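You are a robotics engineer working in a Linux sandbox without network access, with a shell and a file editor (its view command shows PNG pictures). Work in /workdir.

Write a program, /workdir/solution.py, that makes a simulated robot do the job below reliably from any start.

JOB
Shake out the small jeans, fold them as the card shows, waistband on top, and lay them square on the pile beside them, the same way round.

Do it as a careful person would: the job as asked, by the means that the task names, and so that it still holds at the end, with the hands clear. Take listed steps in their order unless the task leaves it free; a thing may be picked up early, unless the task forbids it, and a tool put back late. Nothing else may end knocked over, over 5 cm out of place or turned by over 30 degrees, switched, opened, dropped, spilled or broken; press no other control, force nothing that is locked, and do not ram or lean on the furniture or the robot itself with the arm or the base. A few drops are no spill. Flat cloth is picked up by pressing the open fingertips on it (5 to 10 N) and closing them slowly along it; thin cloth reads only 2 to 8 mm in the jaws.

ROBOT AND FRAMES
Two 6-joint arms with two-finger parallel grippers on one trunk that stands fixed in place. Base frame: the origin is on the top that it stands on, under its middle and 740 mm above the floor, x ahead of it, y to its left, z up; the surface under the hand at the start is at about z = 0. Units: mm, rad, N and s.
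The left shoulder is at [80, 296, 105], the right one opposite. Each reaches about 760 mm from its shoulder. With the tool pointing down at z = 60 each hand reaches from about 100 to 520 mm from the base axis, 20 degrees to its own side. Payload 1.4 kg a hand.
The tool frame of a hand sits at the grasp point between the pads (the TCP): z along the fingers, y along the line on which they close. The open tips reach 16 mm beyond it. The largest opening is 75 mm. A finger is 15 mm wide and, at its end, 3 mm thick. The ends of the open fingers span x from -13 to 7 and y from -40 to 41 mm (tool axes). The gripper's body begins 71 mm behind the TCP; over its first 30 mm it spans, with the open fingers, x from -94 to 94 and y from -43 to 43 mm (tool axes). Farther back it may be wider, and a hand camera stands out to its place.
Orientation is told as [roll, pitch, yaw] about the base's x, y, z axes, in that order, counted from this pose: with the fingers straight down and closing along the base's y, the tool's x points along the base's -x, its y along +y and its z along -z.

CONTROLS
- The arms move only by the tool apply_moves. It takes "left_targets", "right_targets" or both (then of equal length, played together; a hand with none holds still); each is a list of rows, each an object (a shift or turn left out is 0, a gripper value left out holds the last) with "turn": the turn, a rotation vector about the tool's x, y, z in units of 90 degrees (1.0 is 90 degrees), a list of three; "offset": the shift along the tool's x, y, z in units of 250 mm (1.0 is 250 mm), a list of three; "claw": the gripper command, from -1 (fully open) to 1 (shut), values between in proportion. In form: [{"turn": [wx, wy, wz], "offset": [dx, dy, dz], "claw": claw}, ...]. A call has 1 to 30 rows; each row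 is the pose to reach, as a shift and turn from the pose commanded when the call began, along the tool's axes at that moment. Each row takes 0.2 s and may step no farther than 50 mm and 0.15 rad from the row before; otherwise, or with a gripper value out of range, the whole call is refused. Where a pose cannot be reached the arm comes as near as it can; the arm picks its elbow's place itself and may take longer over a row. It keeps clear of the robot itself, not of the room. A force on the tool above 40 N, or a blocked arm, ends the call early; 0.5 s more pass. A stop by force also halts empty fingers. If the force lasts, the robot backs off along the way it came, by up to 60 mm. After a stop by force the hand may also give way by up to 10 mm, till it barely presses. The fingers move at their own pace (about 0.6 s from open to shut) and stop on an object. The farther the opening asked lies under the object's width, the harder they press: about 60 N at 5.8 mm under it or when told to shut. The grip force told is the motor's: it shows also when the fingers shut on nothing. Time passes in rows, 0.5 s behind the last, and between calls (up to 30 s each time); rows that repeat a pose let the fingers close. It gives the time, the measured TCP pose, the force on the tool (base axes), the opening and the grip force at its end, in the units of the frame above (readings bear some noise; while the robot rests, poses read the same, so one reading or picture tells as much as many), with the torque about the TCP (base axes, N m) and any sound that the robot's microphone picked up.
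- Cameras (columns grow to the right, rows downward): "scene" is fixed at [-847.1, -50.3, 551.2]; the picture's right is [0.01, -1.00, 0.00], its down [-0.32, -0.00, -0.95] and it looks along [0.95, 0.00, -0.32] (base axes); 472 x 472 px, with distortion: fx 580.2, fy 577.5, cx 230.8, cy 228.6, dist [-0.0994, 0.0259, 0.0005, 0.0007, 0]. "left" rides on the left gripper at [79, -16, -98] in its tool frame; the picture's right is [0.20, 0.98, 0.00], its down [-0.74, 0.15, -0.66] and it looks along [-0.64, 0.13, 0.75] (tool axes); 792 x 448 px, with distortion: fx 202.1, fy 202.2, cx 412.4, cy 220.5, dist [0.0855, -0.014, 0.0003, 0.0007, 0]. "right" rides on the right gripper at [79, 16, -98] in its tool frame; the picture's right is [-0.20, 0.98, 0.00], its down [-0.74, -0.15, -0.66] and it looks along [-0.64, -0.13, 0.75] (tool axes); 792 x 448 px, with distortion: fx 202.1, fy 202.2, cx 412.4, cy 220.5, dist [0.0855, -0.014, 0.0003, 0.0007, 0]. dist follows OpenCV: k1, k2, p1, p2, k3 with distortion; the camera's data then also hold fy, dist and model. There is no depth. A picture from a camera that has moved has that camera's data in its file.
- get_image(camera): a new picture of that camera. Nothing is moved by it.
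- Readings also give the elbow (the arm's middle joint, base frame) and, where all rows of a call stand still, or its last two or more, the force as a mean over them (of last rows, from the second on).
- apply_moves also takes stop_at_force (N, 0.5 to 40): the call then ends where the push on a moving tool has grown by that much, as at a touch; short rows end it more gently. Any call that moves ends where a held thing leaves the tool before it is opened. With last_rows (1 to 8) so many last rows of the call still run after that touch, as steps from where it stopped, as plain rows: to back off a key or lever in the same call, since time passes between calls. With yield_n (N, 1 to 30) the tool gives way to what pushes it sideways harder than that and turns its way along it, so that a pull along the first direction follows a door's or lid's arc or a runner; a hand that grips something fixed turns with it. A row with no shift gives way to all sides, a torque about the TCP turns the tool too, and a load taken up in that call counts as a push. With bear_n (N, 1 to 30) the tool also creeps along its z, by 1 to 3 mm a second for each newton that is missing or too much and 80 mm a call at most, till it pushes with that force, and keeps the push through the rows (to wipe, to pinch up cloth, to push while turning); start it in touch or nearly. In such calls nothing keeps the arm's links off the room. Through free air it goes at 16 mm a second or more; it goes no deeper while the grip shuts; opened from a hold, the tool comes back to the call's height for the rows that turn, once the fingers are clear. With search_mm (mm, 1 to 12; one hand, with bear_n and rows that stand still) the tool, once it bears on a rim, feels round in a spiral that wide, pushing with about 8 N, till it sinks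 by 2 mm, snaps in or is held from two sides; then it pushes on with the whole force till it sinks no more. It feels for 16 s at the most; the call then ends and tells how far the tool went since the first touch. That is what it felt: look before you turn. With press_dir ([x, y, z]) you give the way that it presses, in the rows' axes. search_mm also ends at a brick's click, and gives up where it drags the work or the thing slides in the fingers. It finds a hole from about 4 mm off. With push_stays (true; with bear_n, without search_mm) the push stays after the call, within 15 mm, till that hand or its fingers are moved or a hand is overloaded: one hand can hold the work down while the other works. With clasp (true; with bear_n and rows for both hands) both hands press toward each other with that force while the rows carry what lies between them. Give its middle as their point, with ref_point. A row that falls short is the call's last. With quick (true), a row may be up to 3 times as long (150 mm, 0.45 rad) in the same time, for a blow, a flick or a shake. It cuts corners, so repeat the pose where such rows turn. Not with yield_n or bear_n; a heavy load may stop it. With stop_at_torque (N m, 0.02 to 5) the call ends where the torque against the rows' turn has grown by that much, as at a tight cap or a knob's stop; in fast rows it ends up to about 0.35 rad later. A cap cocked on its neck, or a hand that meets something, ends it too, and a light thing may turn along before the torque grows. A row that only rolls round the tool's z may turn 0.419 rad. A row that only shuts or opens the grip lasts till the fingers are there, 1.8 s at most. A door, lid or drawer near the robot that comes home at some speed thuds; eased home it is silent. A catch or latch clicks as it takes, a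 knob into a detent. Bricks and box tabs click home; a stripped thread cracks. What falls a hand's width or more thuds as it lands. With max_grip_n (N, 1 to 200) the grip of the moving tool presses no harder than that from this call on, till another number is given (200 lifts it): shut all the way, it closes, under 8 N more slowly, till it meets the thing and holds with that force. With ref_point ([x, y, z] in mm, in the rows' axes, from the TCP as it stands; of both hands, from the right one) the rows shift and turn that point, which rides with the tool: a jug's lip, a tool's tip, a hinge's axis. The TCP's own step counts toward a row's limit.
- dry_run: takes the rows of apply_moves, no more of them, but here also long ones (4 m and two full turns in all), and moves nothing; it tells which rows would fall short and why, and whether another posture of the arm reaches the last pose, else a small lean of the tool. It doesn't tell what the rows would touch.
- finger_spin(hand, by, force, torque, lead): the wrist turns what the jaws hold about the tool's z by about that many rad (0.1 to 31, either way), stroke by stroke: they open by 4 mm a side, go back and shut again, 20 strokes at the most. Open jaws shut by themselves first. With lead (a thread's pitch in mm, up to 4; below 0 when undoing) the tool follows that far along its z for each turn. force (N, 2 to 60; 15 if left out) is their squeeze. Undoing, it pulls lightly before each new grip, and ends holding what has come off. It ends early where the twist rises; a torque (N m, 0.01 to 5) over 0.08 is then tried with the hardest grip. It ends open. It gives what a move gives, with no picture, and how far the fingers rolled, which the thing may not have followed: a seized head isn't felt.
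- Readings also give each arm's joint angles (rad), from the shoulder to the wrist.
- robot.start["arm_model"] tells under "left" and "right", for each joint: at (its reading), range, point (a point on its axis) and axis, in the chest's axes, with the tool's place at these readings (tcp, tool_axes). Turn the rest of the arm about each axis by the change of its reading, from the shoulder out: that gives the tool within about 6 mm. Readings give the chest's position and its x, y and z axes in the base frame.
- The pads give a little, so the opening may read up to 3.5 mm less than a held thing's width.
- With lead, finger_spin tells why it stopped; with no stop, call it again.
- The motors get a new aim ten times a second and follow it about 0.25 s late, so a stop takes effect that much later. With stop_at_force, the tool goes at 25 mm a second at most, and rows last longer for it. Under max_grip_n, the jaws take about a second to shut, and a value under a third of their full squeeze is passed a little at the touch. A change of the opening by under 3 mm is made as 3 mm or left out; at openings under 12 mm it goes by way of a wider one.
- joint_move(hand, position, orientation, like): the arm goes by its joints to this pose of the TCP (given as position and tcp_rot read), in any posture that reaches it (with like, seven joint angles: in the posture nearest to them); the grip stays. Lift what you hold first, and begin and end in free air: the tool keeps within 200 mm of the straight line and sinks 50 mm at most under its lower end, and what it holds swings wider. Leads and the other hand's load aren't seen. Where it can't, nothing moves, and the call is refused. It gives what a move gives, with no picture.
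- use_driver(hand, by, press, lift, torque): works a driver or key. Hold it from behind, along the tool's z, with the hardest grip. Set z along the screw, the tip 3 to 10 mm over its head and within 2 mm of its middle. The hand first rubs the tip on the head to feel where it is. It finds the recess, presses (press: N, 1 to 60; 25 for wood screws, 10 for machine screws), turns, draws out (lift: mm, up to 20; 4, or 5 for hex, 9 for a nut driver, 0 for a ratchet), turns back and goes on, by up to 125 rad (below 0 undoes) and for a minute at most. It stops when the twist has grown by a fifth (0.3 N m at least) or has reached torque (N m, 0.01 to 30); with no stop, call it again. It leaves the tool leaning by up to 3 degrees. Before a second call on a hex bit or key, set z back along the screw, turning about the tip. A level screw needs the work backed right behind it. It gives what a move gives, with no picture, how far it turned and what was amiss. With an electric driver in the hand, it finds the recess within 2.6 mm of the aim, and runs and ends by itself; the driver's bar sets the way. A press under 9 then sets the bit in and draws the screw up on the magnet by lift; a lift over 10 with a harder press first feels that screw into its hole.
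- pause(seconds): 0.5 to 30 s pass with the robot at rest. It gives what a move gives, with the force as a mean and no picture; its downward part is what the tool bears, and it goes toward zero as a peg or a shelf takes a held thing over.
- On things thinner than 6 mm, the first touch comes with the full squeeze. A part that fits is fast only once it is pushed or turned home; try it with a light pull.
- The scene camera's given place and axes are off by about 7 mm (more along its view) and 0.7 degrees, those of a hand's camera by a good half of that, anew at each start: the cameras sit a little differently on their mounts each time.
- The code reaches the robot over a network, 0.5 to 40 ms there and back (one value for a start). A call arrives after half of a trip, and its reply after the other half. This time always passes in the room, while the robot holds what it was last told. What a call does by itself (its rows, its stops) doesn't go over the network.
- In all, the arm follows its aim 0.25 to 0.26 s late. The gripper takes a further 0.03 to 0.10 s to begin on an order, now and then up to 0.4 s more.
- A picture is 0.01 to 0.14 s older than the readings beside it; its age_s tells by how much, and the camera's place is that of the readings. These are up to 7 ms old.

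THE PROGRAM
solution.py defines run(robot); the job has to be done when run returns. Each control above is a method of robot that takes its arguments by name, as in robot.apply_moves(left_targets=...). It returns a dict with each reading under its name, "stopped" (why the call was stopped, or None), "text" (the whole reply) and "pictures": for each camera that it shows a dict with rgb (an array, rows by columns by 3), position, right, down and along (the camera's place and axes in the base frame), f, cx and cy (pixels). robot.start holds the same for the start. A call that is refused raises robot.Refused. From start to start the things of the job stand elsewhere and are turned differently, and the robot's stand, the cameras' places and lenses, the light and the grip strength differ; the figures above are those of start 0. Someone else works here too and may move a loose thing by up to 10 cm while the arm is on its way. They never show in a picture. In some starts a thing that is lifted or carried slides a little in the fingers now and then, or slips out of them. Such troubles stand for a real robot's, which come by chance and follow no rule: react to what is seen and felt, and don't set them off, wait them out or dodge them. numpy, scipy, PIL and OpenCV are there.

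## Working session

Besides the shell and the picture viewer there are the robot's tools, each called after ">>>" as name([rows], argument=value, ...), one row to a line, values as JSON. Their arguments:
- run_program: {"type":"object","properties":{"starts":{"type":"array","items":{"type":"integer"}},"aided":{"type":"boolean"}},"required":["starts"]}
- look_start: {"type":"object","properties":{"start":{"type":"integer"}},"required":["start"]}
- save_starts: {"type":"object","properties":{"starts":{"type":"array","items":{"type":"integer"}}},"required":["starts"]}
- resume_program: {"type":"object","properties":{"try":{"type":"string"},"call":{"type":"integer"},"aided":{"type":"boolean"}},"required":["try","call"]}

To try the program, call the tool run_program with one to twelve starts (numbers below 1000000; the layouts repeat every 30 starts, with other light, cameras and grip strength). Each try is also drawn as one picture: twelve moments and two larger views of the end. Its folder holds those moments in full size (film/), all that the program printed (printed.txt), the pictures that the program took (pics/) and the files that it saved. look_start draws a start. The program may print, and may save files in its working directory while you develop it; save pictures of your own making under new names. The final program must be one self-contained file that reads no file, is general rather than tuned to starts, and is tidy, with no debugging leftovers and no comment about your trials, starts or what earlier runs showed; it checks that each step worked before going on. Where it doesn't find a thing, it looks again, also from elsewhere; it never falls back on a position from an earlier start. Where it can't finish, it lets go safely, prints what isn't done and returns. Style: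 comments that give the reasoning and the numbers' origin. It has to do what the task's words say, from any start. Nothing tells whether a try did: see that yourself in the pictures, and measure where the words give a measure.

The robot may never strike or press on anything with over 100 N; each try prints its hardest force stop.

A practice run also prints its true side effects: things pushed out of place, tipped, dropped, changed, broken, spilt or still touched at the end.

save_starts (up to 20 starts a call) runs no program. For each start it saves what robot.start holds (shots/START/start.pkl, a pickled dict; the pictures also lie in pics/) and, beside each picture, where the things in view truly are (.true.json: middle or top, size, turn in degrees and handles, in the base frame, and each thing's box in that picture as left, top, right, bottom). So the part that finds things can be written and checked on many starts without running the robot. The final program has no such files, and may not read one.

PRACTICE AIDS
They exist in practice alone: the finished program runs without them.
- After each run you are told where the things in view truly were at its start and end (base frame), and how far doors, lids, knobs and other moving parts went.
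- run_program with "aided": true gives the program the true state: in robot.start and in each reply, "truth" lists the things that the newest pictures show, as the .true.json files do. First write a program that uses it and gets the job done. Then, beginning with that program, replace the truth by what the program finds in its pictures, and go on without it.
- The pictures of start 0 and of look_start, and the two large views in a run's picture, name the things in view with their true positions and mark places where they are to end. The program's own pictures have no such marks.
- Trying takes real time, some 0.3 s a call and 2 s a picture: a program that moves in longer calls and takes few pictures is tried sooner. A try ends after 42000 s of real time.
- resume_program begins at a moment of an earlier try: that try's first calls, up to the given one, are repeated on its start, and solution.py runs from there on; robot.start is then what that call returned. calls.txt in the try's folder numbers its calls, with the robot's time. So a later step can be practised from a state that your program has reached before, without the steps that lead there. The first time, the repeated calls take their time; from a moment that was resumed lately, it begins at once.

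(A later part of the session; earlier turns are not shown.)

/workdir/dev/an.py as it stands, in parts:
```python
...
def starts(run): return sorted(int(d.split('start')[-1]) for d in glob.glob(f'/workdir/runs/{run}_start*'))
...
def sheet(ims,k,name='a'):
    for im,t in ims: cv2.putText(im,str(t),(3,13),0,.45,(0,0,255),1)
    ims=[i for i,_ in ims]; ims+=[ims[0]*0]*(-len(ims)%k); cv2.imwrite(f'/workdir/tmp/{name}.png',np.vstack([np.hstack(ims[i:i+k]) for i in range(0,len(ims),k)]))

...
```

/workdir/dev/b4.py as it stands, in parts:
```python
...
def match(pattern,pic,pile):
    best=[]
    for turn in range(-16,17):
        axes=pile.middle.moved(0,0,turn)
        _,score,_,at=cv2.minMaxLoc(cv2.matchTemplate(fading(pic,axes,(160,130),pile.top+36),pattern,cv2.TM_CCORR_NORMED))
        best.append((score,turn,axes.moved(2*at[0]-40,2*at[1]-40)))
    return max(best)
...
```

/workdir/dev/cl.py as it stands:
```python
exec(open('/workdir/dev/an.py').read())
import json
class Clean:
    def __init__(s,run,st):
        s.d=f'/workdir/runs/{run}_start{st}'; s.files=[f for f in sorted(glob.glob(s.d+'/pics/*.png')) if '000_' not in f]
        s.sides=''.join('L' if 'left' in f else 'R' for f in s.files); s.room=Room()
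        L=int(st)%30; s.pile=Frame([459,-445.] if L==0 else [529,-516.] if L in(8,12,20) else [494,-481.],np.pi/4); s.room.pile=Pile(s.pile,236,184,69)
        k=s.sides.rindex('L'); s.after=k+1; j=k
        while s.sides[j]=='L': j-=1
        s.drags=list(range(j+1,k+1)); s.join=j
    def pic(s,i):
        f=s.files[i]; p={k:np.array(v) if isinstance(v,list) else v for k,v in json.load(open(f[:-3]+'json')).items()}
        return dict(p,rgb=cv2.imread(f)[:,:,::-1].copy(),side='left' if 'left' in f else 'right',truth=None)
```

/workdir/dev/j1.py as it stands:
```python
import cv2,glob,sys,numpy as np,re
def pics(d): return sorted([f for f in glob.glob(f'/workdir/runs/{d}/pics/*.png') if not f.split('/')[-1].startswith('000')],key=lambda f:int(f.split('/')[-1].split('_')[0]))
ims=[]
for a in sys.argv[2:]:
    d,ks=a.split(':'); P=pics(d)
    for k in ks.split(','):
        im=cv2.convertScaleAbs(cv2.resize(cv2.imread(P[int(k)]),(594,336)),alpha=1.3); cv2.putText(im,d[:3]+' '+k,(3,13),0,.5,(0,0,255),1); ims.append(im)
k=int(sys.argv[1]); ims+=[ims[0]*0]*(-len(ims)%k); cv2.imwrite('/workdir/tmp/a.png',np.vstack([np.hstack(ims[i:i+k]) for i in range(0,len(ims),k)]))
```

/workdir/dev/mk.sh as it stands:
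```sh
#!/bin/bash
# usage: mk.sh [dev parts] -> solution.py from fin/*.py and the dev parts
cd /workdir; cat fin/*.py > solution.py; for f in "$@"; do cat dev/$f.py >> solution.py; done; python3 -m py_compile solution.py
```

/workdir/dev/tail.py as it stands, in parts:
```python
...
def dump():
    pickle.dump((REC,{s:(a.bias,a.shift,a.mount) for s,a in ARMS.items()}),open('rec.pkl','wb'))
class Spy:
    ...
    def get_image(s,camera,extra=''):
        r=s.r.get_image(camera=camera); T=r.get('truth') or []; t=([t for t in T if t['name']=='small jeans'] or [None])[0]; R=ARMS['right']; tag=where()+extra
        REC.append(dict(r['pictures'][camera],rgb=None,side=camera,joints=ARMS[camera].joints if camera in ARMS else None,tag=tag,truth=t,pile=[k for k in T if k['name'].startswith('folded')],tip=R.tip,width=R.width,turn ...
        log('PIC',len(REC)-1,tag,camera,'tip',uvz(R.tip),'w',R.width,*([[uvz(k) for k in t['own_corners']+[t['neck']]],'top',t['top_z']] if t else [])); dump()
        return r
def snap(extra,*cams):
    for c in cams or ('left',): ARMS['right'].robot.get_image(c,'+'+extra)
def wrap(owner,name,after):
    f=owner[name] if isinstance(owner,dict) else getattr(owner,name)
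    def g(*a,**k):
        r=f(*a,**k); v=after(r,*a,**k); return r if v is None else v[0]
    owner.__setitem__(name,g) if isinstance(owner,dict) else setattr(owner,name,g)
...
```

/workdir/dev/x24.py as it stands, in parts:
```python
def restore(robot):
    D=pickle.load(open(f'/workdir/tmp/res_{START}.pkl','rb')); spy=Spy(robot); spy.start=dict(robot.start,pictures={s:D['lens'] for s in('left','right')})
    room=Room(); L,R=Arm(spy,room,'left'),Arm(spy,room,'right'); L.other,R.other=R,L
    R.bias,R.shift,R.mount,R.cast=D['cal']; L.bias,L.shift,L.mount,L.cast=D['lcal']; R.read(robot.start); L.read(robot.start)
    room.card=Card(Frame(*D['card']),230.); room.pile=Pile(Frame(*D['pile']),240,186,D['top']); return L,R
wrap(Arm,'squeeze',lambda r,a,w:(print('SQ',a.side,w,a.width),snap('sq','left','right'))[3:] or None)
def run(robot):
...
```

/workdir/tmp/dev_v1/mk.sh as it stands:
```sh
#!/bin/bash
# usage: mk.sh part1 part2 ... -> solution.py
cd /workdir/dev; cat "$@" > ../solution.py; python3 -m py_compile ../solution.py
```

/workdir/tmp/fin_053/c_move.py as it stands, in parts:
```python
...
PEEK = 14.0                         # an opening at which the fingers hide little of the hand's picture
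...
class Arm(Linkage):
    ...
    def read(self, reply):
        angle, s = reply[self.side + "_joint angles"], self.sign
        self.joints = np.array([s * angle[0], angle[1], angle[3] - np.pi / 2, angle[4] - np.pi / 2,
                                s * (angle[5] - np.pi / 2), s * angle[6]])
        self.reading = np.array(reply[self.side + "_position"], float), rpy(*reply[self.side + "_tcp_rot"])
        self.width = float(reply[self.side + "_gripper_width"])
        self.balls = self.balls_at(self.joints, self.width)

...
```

View /workdir/tmp/b.png

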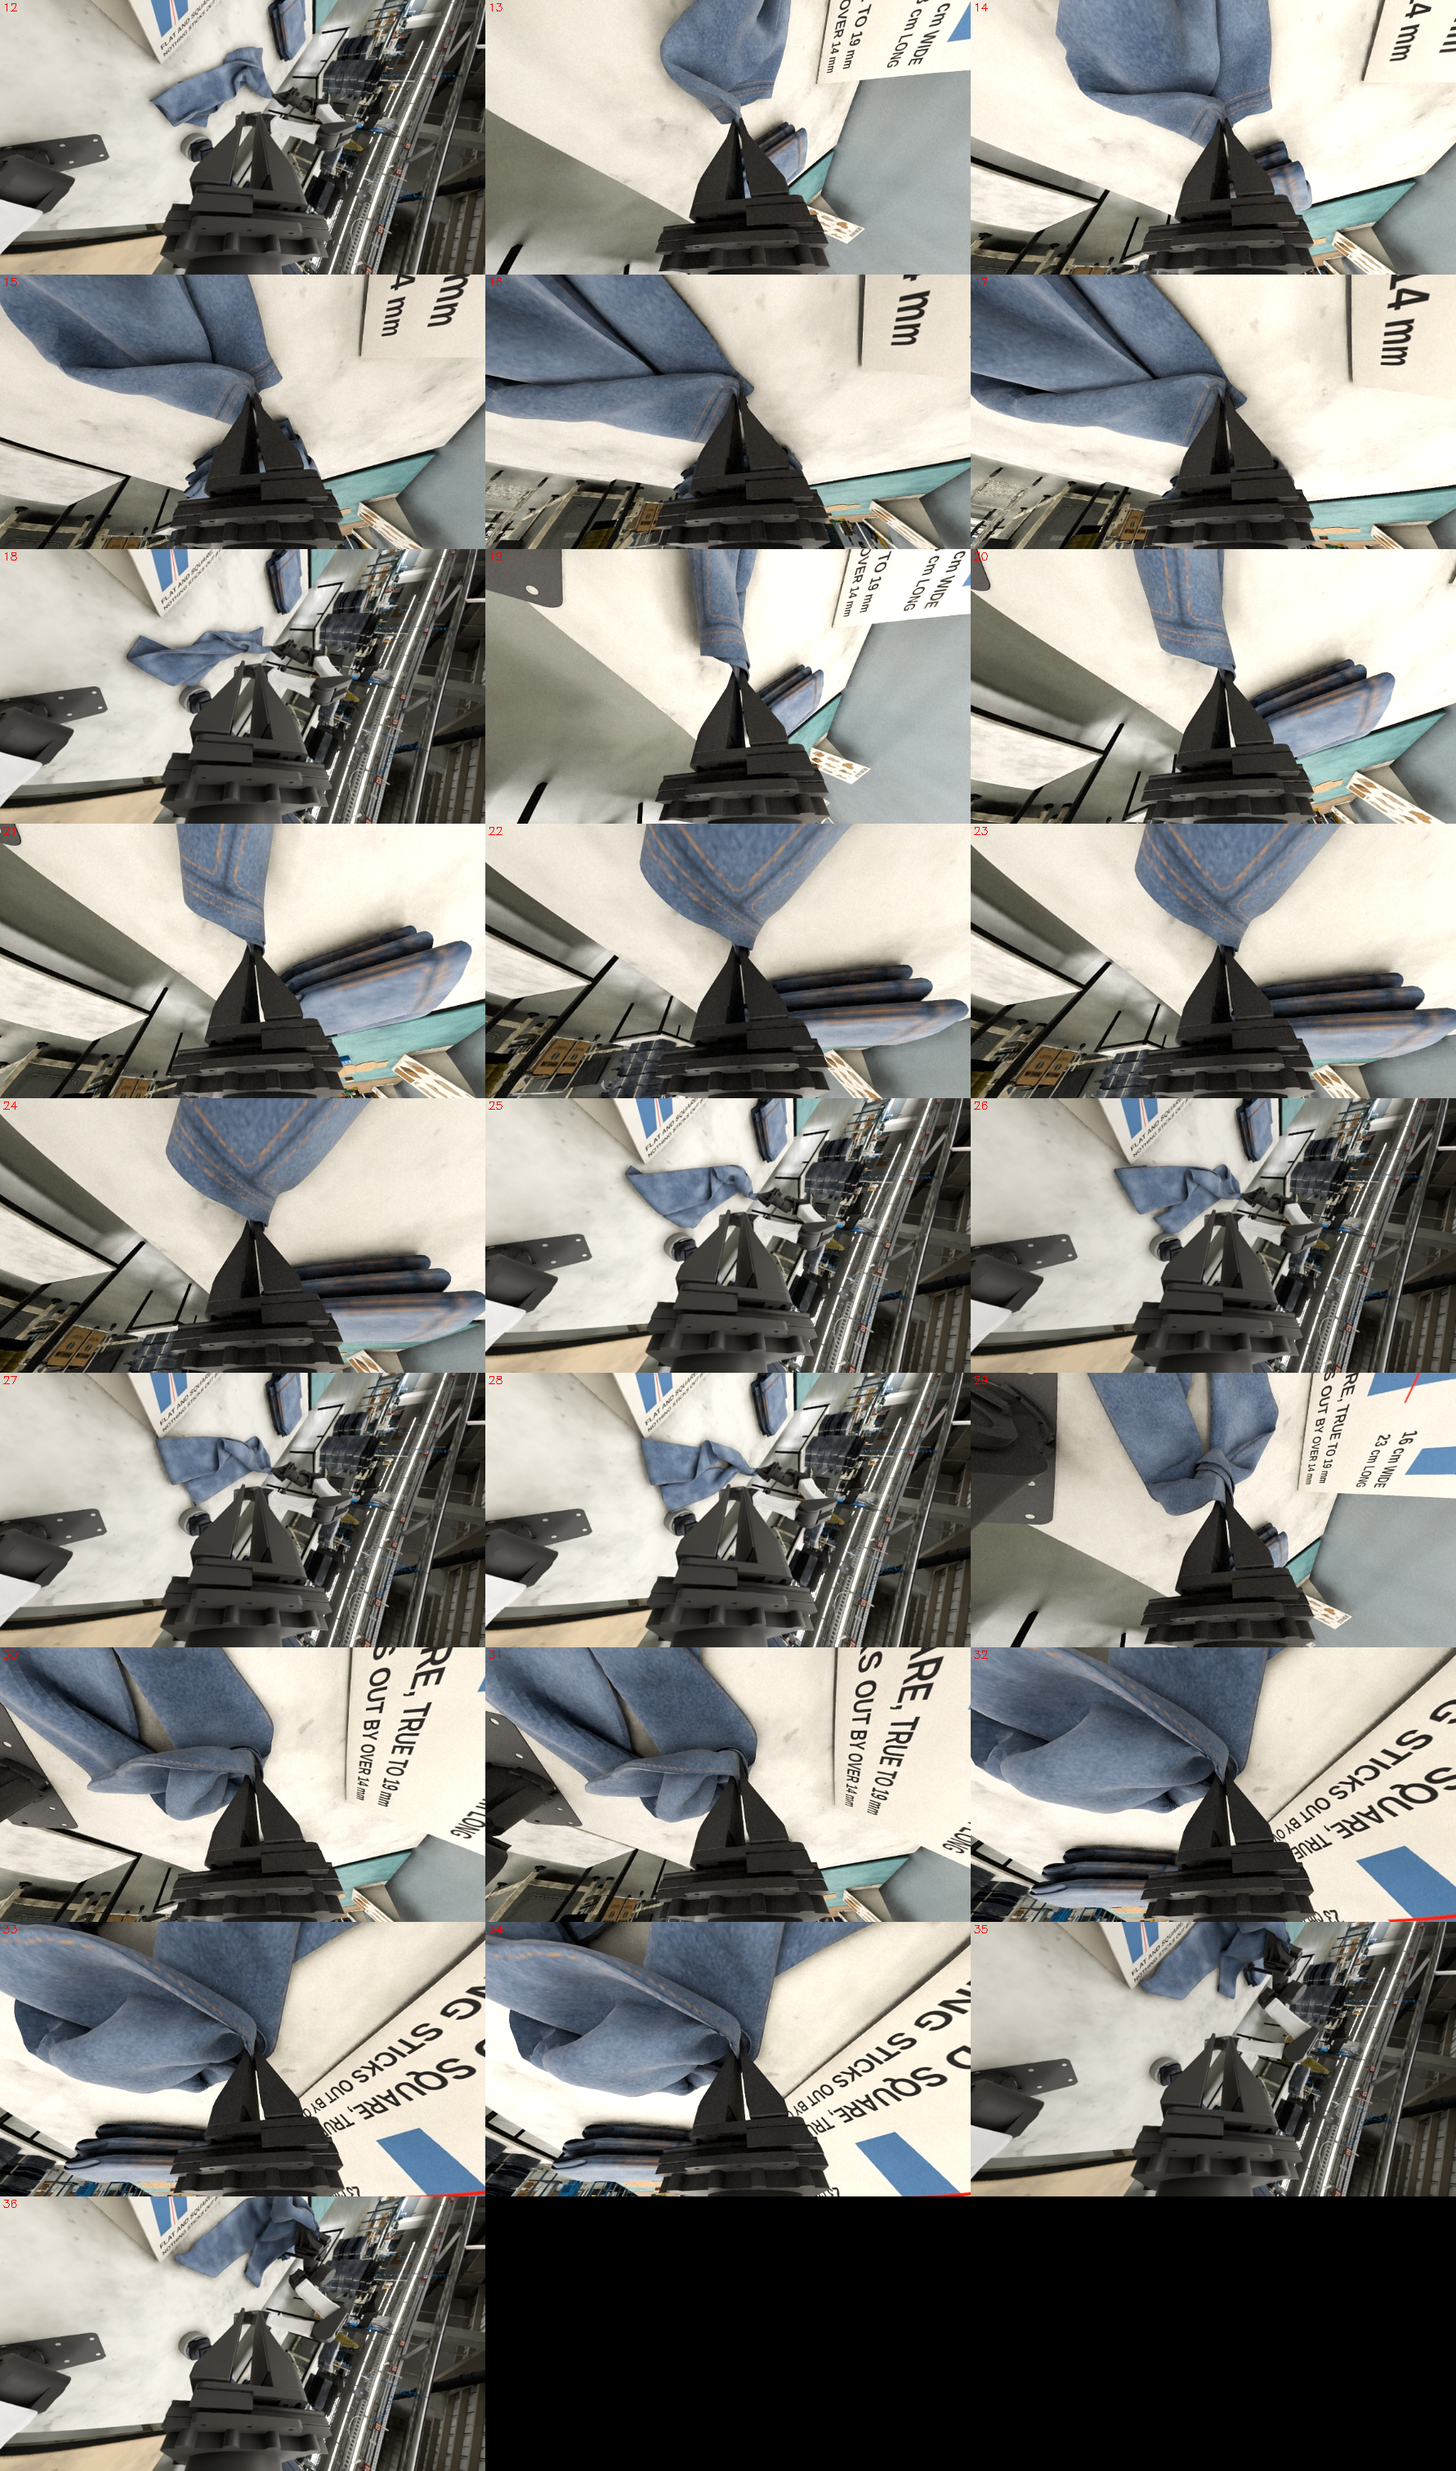

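```bash
cd /workdir && cat > dev/j3.py <<'EOF'
import glob,sys,re
for d in sorted(sum([glob.glob(f'/workdir/runs/{r}_*') for r in sys.argv[1:]],[])):
    out=[];last=None
    for l in open(d+'/log.txt'):
        m=re.match(r'  move (\S+) (\w) .* w (\S+)(.*)',l)
        if not m: continue
        st=m[1].split('.')[0]
        if st not in('spread','fold_over','join_corners','hoist','grip_flat','halve') or float(m[3])>12: continue
        k=st[:2]+m[2]
        if k!=last: out.append('|'+k); last=k
        if out[-1]!=m[3]: out.append(m[3])
        if 'left' in m[4]: out.append('!')
    print(d[14:].replace('start',''),' '.join(out))
EOF
python3 dev/j3.py 041 042 043 044 046 047 049 052
cat > dev/x25.py <<'EOF'


def run(robot):
    s=robot.start; print({k:s[k] for k in('right_gripper_width','right_grip_force','right_position','right_force')}); print(s.get('text','')[:300])
    r=robot.get_image(camera='right'); robot.get_image(camera='scene'); print([t for t in r['truth'] if t['name']=='small jeans'])
EOF
dev/mk.sh x25
```

```text
041_119 |spr 3.6 3.3 |jor 3.3 5.6 |hor 5.6 |grr 5.6 |grl 6.6 |grr 5.6 4.6
041_147 |spr 3.6 3.4 |jor 3.4 3.6 8.4 5.3 |hor 5.3 |grr 5.3 |grl 5.9 |grr 5.3 4.5
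041_165 |spr 4.5 3.8 |jor 3.8 3.5 2.4 |har 2.4 |spr 2.4 |jor 2.4 2.8 7.7 7.3 |hor 7.0 6.6 |grr 6.3 |grl 7.7 7.3 |grr 6.3 4.5
041_200 |spr 3.1 2.8 |jor 2.8 6.5 6.2 |hor 5.9 |grr 5.9 |grl 5.9 |grr 5.9 4.7
041_221 |spr 3.1 2.9 |jor 2.9 5.5 5.2 |hor 5.2 |grr 5.2 |grl 5.0 |grr 5.2 4.4
041_259 |spr 3.0 2.6 |jor 2.6 7.8 5.2 |hor 5.2 |grr 5.2 |grl 6.3 |grr 5.2 4.8 4.4
041_294 |spr 4.7 4.3 |jor 4.3 7.4 4.3 |hor 4.0 |grr 4.0 |grl 6.2 5.0 |grr 4.0 5.3
041_312 |spr 3.1 2.8 3.1 |jor 2.8 7.3 7.0 |hor 7.0 |grr 7.0 |grl 6.2 |grr 7.0 4.8
041_330 |spr 3.2 2.9 |jor 2.9 7.5 7.2 |hor 7.2 |grr 7.2 |grl 5.8 |grr 7.2 7.5 7.2
041_381 |spr 3.0 2.8 |jor 2.8 8.0 5.2 |hor 5.2 |grr 5.2 |grl 6.5 |grr 5.2 4.5
041_48 |spr 4.1 3.9 |jor 3.9 6.9 6.7 |hor 6.4 |grr 6.2 |grl 6.4 |grr 6.2 4.6
041_86 |spr 3.8 2.2 |jor 2.2 5.8 |hor 4.8 |grr 4.8 |grl 7.0 |grr 4.5 5.4
042_119 |spr 3.0 |jor 3.0 2.6 8.6 5.6 |hor 5.6 |grr 5.6 |grl 5.3 |grr 5.6 4.3
042_126 |spr 3.0 2.9 |jor 2.9 8.6 5.5 |hor 5.5 |grr 5.5 |grl 6.5 6.4 |grr 5.5 6.2 6.0
042_147 |spr 3.9 3.6 |jor 3.6 3.9 7.8 7.6 |hor 7.3 7.0 |grr 6.7 |grl 8.7 |grr 6.7 5.9 5.0
042_159 |spr 3.6 |jor 3.6 7.2 6.8 |hor 6.1 |grr 6.1 |grl 6.5 6.1 |grr 6.1
042_165 |spr 2.4 |jor 2.4 6.6 6.3 |hor 5.9 |grr 4.9 |grl 7.3 |grr 4.5 5.6 5.2
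042_200 |spr 3.7 3.4 |jor 3.4 6.2 5.3 |hor 5.3 |grr 5.3 |grl 5.6 |grr 5.3 5.6
042_221 |spr 2.9 |jor 2.9 5.0 |hor 5.2 |grr 5.2 |grl 6.1 |grr 5.2 5.5
042_250 |spr 2.9 2.6 |jor 2.6 6.1 |hor 6.1 |grr 6.1 |grl 6.7 |grr 6.1 4.9 4.6
042_287 |spr 4.6 4.3 4.1 |jor 4.3 4.1 4.3 7.2 7.0 |hor 6.7 |grr 6.7 |grl 5.8 |grr 6.7 4.8
042_294 |spr 4.0 3.7 |jor 3.7 7.1 6.8 |hor 6.5 |grr 6.5 |grl 5.9 |grr 6.5 6.2 5.0
042_48 |spr 3.5 3.2 |jor 3.2 5.3 5.1 |hor 5.1 |grr 5.1 |grl 5.5 |grr 4.8 5.1
042_86 |spr 4.2 2.6 2.2 |jor 2.2 2.6 6.7 |hor 5.1 4.5 |grr 4.5 |grl 6.1 |grr 4.2 4.8
043_294 |spr 2.8 |jor 2.8 5.3 5.0 |hor 5.0 |grr 5.0 |grl 7.1 |grr 4.7 5.3
043_445 |spr 2.9 |jor 2.9 7.0 |hor 7.0 |grr 7.0 |grl 6.1 |grr 6.7 4.9
043_479 |spr 3.1 2.9 |jor 2.9 7.0 6.8 |hor 6.8 |grr 6.8 |grl 6.5 |grr 6.8 4.9
043_48 |spr 3.5 3.2 |jor 3.2 6.9 6.7 |hor 4.4 |grr 4.4 |grl 6.0 |grr 4.1 4.6
043_534 |spr 4.3 4.1 |jor 4.1 4.3 6.4 6.2 |hor 6.4 |grr 6.4 |grl 5.4 |grr 6.4 5.5 5.4
043_548 |spr 2.8 2.7 |jor 2.7 5.7 5.6 |hor 5.6 |grr 5.6 |grl 5.6 |grr 5.6 4.8 4.6
043_560 |spr 2.9 |jor 2.9 7.8 7.0 |hor 7.0 |grr 7.0 |grl 5.8 |grr 7.0 5.2 4.9
043_589 |spr 3.2 |jor 3.2 7.2 |hor 4.4 |grr 4.4 |grl 6.4 |grr 4.4 4.8 4.4
043_619 |spr 3.6 |jor 3.6 6.8 6.4 |hor 6.4 6.6 |grr 6.4 |grl 6.4 |grr 6.4 6.0
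043_621 |spr 5.2 3.1 |jor 3.1 7.7 7.3 |hor 7.3 |grr 7.3 |grl 5.2 |grr 7.3 4.9
043_718 |spr 2.9 2.5 |jor 2.5 6.8 6.5 |hor 6.5 |grr 6.5 |grl 6.5 |grr 6.5 4.7 4.3
043_86 |spr 4.2 3.8 |jor 3.8 7.4 6.7 |hor 6.7 |grr 6.7 |grl 5.8 |grr 6.7 8.3
044_654 |spr 3.3 |jor 3.3 3.0 6.6 5.9 |hor 5.9 |grr 5.9 |grl 5.6 |grr 5.9 4.6
044_665 |spr 3.0 2.7 |jor 2.7 7.2 6.8 |hor 6.8 6.5 |grr 6.5 |grl 6.1 |grr 6.5
044_691 |spr 4.0 3.6 |jor 3.6 7.2 6.5 |hor 6.5 |grr 6.5 |grl 6.1 |grr 6.5 6.1
044_741 |spr 3.1 2.8 |jor 2.8 6.2 |hor 5.9 |grr 5.9 5.3 |grl 6.5 |grr 5.3 7.1 6.5
044_759 |spr 4.1 3.7 |jor 3.7 4.1 6.7 |hor 5.9 4.8 |grr 4.8 |grl 5.9 |grr 4.8 7.0 6.7
044_797 |spr 4.7 4.0 |jor 4.0 6.8 6.5 |hor 6.5 6.8 |grr 6.8 |grl 5.0 |grr 6.5 4.7
044_830 |spr 3.1 |jor 3.1 6.8 6.5 |hor 6.5 |grr 6.5 |grl 7.1 |grr 6.5 4.8 4.4
044_867 |spr 3.8 |jor 3.8 8.7 8.4 |hor 6.8 |grr 6.5 |grl 5.7 |grr 6.5 4.6
044_885 |spr 3.7 3.6 |jor 3.6 8.2 5.5 |hor 5.5 5.4 |grr 5.4 |grl 6.4 |grr 5.4 7.6 7.5
044_928 |spr 3.6 3.5 |jor 3.4 3.5 5.5 5.3 |hor 5.2 |grr 5.2 |grl 7.5 7.3 |grr 5.2 6.5 6.2
044_949 |spr 3.9 2.5 |jor 2.5 8.7 8.5 |hor 4.4 |grr 4.1 |grl 6.4 |grr 3.9 4.6
044_978 |spr 2.9 |jor 2.9 7.6 5.2 |hor 5.2 |grr 5.2 |grl 5.5 |grr 5.2 5.4
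046_1020 |spr 2.8 2.7 |jor 2.7 5.2 5.0 |hor 5.0 |grr 5.0 |grl 7.3 |grr 5.0 6.2
046_119 |spr 3.0 2.6 |jor 2.6 |har 3.0 |spr 3.0 |jor 2.6 |har 3.0 |spr 3.0 2.6 |jor 2.6 5.3 |hor 5.0 |grr 5.0 |grl 5.9 |grr 5.0 5.6 5.3
046_1206 |spr 2.9 |jor 2.9 6.7 6.5 |hor 6.4 |grr 6.4 |grl 5.7 |grr 6.4 5.2 4.9
046_126 |spr 2.9 |jor 2.9 6.6 6.2 |hor 6.2 |grr 6.2 |grl 6.4 |grr 6.2 5.5 5.3
046_1299 |spr 4.0 3.9 |jor 3.9 4.0 7.3 7.0 |hor 7.0 |grr 7.0 |grl 5.8 |grr 6.9 6.0 5.2
046_1330 |spr 3.1 2.8 |jor 2.8 8.4 5.6 |hor 5.6 |grr 5.6 |grl 6.5 |grr 5.6 6.8 6.2
046_134 |spr 4.0 |jor 4.0 |har 4.0 |spr 4.0 3.6 |jor 3.6 |har 4.0 |spr 4.0 3.6 |har 4.0 |spr 4.0 3.6 |jor 3.6 7.3 |hor 5.9 |grr 5.9 |grl 6.3 |grr 5.9 4.6 4.3
046_1361 |spr 3.2 2.9 |jor 2.9 7.4 7.0 |hor 7.0 |grr 7.0 |grl 7.7 |grr 7.0 5.1
046_221 |spr 2.9 2.7 |jor 2.7 7.6 6.9 |hor 6.1 5.5 |grr 5.5 |grl 6.1 |grr 5.2 4.6 4.4
046_352 |spr 2.8 |jor 2.8 5.6 |hor 5.6 |grr 5.6 |grl 5.6 |grr 5.6 4.8
046_691 |spr 3.6 3.2 |jor 3.2 3.6 7.9 5.4 |hor 5.4 5.0 |grr 5.0 |grl 7.2 |grr 5.0 4.7
046_797 |spr 4.0 3.6 |jor 3.6 |har 4.0 |spr 4.0 3.6 |jor 3.6 |har 4.0 |spr 4.0 3.6 |jor 3.6 4.0 6.8 6.5 |hor 6.5 |grr 6.5 |grl 5.4 |grr 6.1 4.3
047_119 |spr 3.0 |for 3.0 |jor 3.0 5.6 |hor 5.6 |grr 5.9 |grl 5.6 |grr 5.9 5.3 5.0
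047_134 |spr 4.0 3.6 |for 3.6 |jor 3.6 4.0 3.6 8.2 |hor 6.9 6.6 |grr 6.6 |grl 5.9 |grr 6.3 5.3
047_1403 |spr 4.0 3.7 |for 3.7 |jor 3.7 7.4 7.1 |hor 7.1 |grr 7.1 |grl 7.1 |grr 7.1 6.5 6.2
047_1444 |spr 3.1 |for 3.1 |jor 3.1 8.3 5.2 |hor 5.2 |grr 5.2 |grl 6.3 |grr 5.2 4.7 4.5
047_1475 |spr 3.8 3.4 3.3 |for 3.3 |jor 3.3 6.5 6.1 |hor 6.1 |grr 6.0 |grl 5.8 |grr 4.0 7.0
047_165 |spr 3.8 3.5 |for 3.5 |jor 3.5 7.7 7.3 |hor 6.3 |grr 4.9 |grl 6.6 |grr 4.9 4.5
047_221 |spr 4.0 3.8 |for 3.8 |jor 3.8 5.0 4.8 |hor 4.8 4.6 |grr 4.6 |grl 6.1 |grr 4.6 5.2 5.0
047_287 |spr 3.8 3.6 |for 3.6 |jor 3.6 6.2 4.8 |hor 4.8 4.6 |grr 4.3 |grl 6.5 |grr 4.3 5.3
047_294 |spr 3.1 2.8 |for 2.8 |jor 2.8 6.8 5.6 |hor 5.6 |grr 5.6 |grl 7.8 |grr 5.6 5.0
047_48 |spr 3.9 3.7 |for 3.7 |jor 3.7 3.9 3.7 3.9 4.6 |hor 4.4 |grr 4.4 |grl 6.2 |grr 4.1 6.7
047_797 |spr 4.0 3.6 |har 4.0 |spr 4.0 3.6 |for 3.6 |jor 3.6 6.5 |hor 6.5 |grr 6.5 |grl 5.8 |grr 6.5 6.1 5.0
047_86 |spr 4.2 3.8 |for 3.8 |jor 3.8 5.4 |hor 5.4 |grr 5.4 |grl 7.0 |grr 5.4 6.4 6.1
049_1330 |spr 3.1 2.8 |for 2.8 |jor 2.8 8.4 5.3 |hor 5.3 |grr 5.3 |grl 5.6 |grr 5.3 5.0
049_1403 |spr 2.8 |for 2.8 |jor 2.8 6.2 5.3 |hor 5.3 |grr 5.3 |grl 6.2 |grr 5.3 6.2 5.3
049_1475 |spr 3.8 3.6 |for 3.6 |jor 3.6 6.5 |hor 6.5 |grr 6.5 |grl 6.0 |grr 6.5 4.8 4.6
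049_1500 |spr 3.1 2.8 |for 2.8 |jor 2.8 4.0 |hor 3.7 4.0 |grr 4.0 |grl 5.9 |grr 3.7 4.7 5.0 4.7
049_1531 |spr 3.5 |for 3.5 3.2 |jor 3.2 8.5 5.5 |hor 5.8 |grr 5.8 |grl 7.0 |grr 5.8 7.5 8.2 4.5
049_1593 |spr 3.1 3.0 |for 3.0 |jor 3.0 6.7 6.5 |hor 6.2 |grr 6.2 |grl 6.0 5.9 |grr 6.2 7.1 4.6
049_165 |spr 4.2 3.8 |for 3.8 3.5 |jor 3.5 6.6 |hor 6.6 |grr 6.6 |grl 5.9 |grr 6.3 4.5
049_1779 |spr 3.5 |for 3.5 |jor 3.5 3.8 3.5 7.4 7.0 |hor 6.7 |grr 6.7 |grl 7.0 |grr 6.7 4.5 4.8
049_1841 |spr 3.5 |for 3.5 |jor 3.5 7.0 6.8 |hor 6.5 |grr 6.5 |grl 5.8 |grr 6.5 5.2 5.0
049_221 |spr 3.8 |for 3.8 |jor 3.8 7.3 6.9 |hor 6.9 |grr 6.9 |grl 5.7 |grr 6.9 4.6
049_48 |spr 3.9 3.7 3.5 |for 3.5 3.7 |jor 3.7 3.5 3.7 6.4 6.2 |hor 6.2 6.0 |grr 5.8 |grl 6.9 |grr 5.5 4.8 4.6
049_797 |spr 3.6 |for 3.6 |jor 3.6 7.9 6.8 |hor 6.8 |grr 6.8 |grl 5.0 |grr 6.8 4.3
052_1872 |spr 3.8 3.7 |for 3.6 3.7 |jor 3.7 3.8 3.7 3.6 3.7 7.4 7.1 |hor 5.0 5.2 |grr 5.2 |grl 5.8 |grr 5.2 5.0 4.9
052_1903 |spr 4.1 3.7 |for 3.7 |jor 3.7 3.9 3.7 3.9 3.7 3.9 8.5 5.4 |hor 5.3 |grr 5.3 |grl 5.3 |grr 5.3 4.4
052_1934 |spr 4.0 3.8 |for 3.8 |jor 3.8 7.2 7.0 |hor 7.0 |grr 6.9 |grl 5.7 |grr 6.9 4.5 4.3
052_1965 |spr 3.6 3.4 |for 3.4 |jor 3.4 7.0 6.8 |hor 6.7 |grr 6.7 |grl 7.7 7.6 |grr 6.7 4.7 4.6
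052_1996 |spr 4.0 3.6 |for 3.6 |jor 3.6 6.4 6.2 |hor 6.0 |grr 5.2 |grl 7.6 |grr 5.2 4.8
052_2027 |spr 4.0 |for 4.0 |jor 4.0 6.6 6.3 |hor 6.3 |grr 6.3 |grl 5.6 |grr 6.3 4.6
052_2058 |spr 3.6 3.4 3.6 |for 3.4 |jor 3.4 6.2 6.0 |hor 4.8 |grr 4.8 |grl 6.5 |grr 4.3 6.0
052_2089 |spr 4.1 3.7 |for 3.7 |jor 3.7 3.9 3.7 3.9 3.7 3.9 7.8 7.0 |hor 7.0 4.8 |grr 4.8 |grl 6.8 |grr 4.8 4.4
052_2120 |spr 4.1 2.9 |for 2.9 |jor 2.9 8.4 8.1 |hor 5.2 |grr 5.2 |grl 6.4 |grr 5.2 4.9
052_2151 |spr 4.0 2.9 |for 2.9 2.7 |jor 2.7 6.1 5.2 |hor 5.2 |grr 5.4 |grl 5.8 |grr 5.2 4.3
052_2182 |spr 3.0 2.9 |for 2.9 |jor 2.9 6.7 6.4 |hor 6.2 |grr 6.2 |grl 5.6 |grr 6.2 6.4 6.1
052_2213 |spr 4.0 3.8 |for 3.8 |jor 3.8 6.8 6.5 |hor 6.5 6.6 |grr 6.6 |grl 6.5 |grr 6.5 7.0
```

>>> resume_program(try="065_start3794", call=61, aided=true)

```text
start 3794: the program ran to its end; ended at 109 s after 2 calls; force stops 0; side effects: kid jeans is still touched; picture: runs/066_start3794/film.png
truly, at the start (base frame, mm): small jeans middle [220.0, -109.0, 19.0], its own corners (two of the hem, then the upper outer ends) [[117.0, -382.0, 10.0], [299.0, -169.0, 5.0], [286.0, -169.0, 8.0], [226.0, -67.0, 2.0]], the middle of its top edge [311.0, -77.0, 3.0], 39% lying open; folded small jeans middle [494.0, -481.0, 64.0], turned -45.0 degrees; folded small jeans middle [484.0, -484.0, 39.0], turned -44.0 degrees; folded small jeans middle [495.0, -481.0, 13.0], turned -46.0 degrees; jeans folding card middle [475.0, -13.0, 133.0], turned -44.0 degrees
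truly, at the end (base frame, mm): small jeans middle [107.0, 162.0, 305.0], its own corners (two of the hem, then the upper outer ends) [[131.0, 160.0, 6.0], [56.0, 136.0, 27.0], [120.0, 94.0, 633.0], [72.0, 39.0, 477.0]], the middle of its top edge [91.0, 93.0, 587.0], 14% lying open; jeans folding card middle [475.0, -13.0, 133.0], turned -44.0 degrees
{'right_gripper_width': 3.4, 'right_grip_force': 58.4, 'right_position': [130.0, 98.3, 635.9], 'right_force': [-0.9, -0.2, -3.1]}
t: 108.6
left_position: [292.3, 261.5, 358.7]
left_tcp_rot: [0.789, 0.508, -2.155]
left_force: [-0.5, -0.5, 1.0]
left_wrist_torque: [0.04, -0.02, -0.02]
left_gripper_width: 14.3
left_grip_force: 0.0
left_joint angles: [0.579, -0.658, 0.0, 1.707, 1.236, 1.916, -1.95]
left_elbow: [-57.9, 376.9, 314.0]
[{'name': 'small jeans', 'centre': [106.0, 163.0, 306.0], 'corners': [[166.0, 241.0, 96.0], [-9.0, 162.0, 367.0], [81.0, 37.0, 467.0], [222.0, 209.0, 6.0]], 'top_z': 652.0, 'own_corners': [[131.0, 160.0, 6.0], [60.0, 136.0, 27.0], [120.0, 94.0, 633.0], [72.0, 40.0, 476.0]], 'lies_open': 0.14, 'neck': [92.0, 93.0, 587.0]}]
```

```bash
cd /workdir; cat dev/i8.py; python3 dev/i8.py 065 3794; python3 - <<'EOF'
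s=open('/workdir/dev/x24.py').read()
s=s[:s.index('wrap(Arm')]
open('/workdir/dev/rs.py','w').write(s)
EOF
cat > dev/x26.py <<'EOF'
def run(robot):
    L,R=restore(robot); L.opening=PEEK; R.opening=0.; print('w',R.width,'tip',uvz(R.tip)); snap('up','left','right','scene')
    t=REC[-1]['truth']; print([uvz(k) for k in t['own_corners']+[t['neck']]]); dump()
EOF
dev/mk.sh tail rs x26
```

```text
# both calibrations of a clean run, for resuming it
src=open('/workdir/dev/h3.py').read().split("if __name__")[0]; exec(src)
run,st=sys.argv[1:3]; T=Clean(run,st); a=cal(T); P=[]
for i,q in enumerate(RIGHT_VIEWS):
    p=T.pic(i); p['joints']=joints_of(a,p,np.array(q)); P.append(dict(corrected(a,p,0.,0.,a.mount),cast=a.cast))
l=Linkage('left'); f=T.d+'/pics/000_left.png'; p0={k:np.array(v) if isinstance(v,list) else v for k,v in json.load(open(f[:-3]+'json')).items()}
Q=[dict(p0,rgb=cv2.imread(f)[:,:,::-1].copy(),side='left')]+[T.pic(i) for i in range(4,8)]
for p,q in zip(Q,[np.array([-.2,.07,.15,-.2,0,-.2])]+LEFT_VIEWS): p['joints']=joints_of(l,p,np.array(q))
card=find_card(P+calibrate(l,Q,P)[1:]); f=lambda F:(F.origin,F.angle)
pickle.dump(dict(cal=(a.bias,a.shift,a.mount,a.cast),lcal=(l.bias,l.shift,l.mount,l.cast),card=f(card.foot),pile=f(T.pile),top=69.,lens=P[0]),open(f'tmp/res_{st}.pkl','wb'))
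for k in(a,l): print(np.degrees(k.bias),k.shift)
[-0.  -0.3 -0.3  0.  -0.4  0.6] [-1.  -1.5 -5.1]
[ 0.   0.1 -0.1  0.2  1.   1.1] [-2.1  6.4 -0.6]
```

>>> resume_program(try="065_start3794", call=58, aided=true)

```text
start 3794: the program ran to its end; ended at 99 s after 3 calls; force stops 0; side effects: kid jeans is still touched; picture: runs/067_start3794/film.png
truly, at the start (base frame, mm): small jeans middle [220.0, -109.0, 19.0], its own corners (two of the hem, then the upper outer ends) [[117.0, -382.0, 10.0], [299.0, -169.0, 5.0], [286.0, -169.0, 8.0], [226.0, -67.0, 2.0]], the middle of its top edge [311.0, -77.0, 3.0], 39% lying open; folded small jeans middle [494.0, -481.0, 64.0], turned -45.0 degrees; folded small jeans middle [484.0, -484.0, 39.0], turned -44.0 degrees; folded small jeans middle [495.0, -481.0, 13.0], turned -46.0 degrees; jeans folding card middle [475.0, -13.0, 133.0], turned -44.0 degrees
truly, at the end (base frame, mm): small jeans middle [257.0, -147.0, 15.0], its own corners (two of the hem, then the upper outer ends) [[67.0, -41.0, 9.0], [167.0, 104.0, 8.0], [447.0, -261.0, 71.0], [458.0, -265.0, 38.0]], the middle of its top edge [438.0, -340.0, 26.0], 40% lying open; folded small jeans middle [494.0, -481.0, 64.0], turned -45.0 degrees; folded small jeans middle [484.0, -484.0, 39.0], turned -44.0 degrees; folded small jeans middle [495.0, -481.0, 13.0], turned -46.0 degrees; jeans folding card middle [475.0, -13.0, 133.0], turned -44.0 degrees
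w 3.9 tip [494, 126, 46]
[[76, 18, 9], [45, 192, 8], [501, 132, 71], [511, 136, 38], [550, 69, 26]]
```

```bash
cd /workdir && cat > dev/j4.py <<'EOF'
# last pin picture of each clean try
exec(open('/workdir/dev/cl.py').read())
import re
ims=[]
for run in sys.argv[1:]:
  for st in starts(run):
    T=Clean(run,st); m=re.search('LR{4,6}L',T.sides[11:]); k=11+m.end()-2
    ims.append((T.pic(k)['rgb'][60:280,280:540,::-1].copy(),f'{st} n{m.end()-m.start()-5}'))
sheet(ims,7,'b')
EOF
python3 dev/j4.py 057 058 065; python3 dev/j1.py 3 065_start3794:17 067_start3794:0,1 066_start3794:0,1
```

```text
(no output)
```

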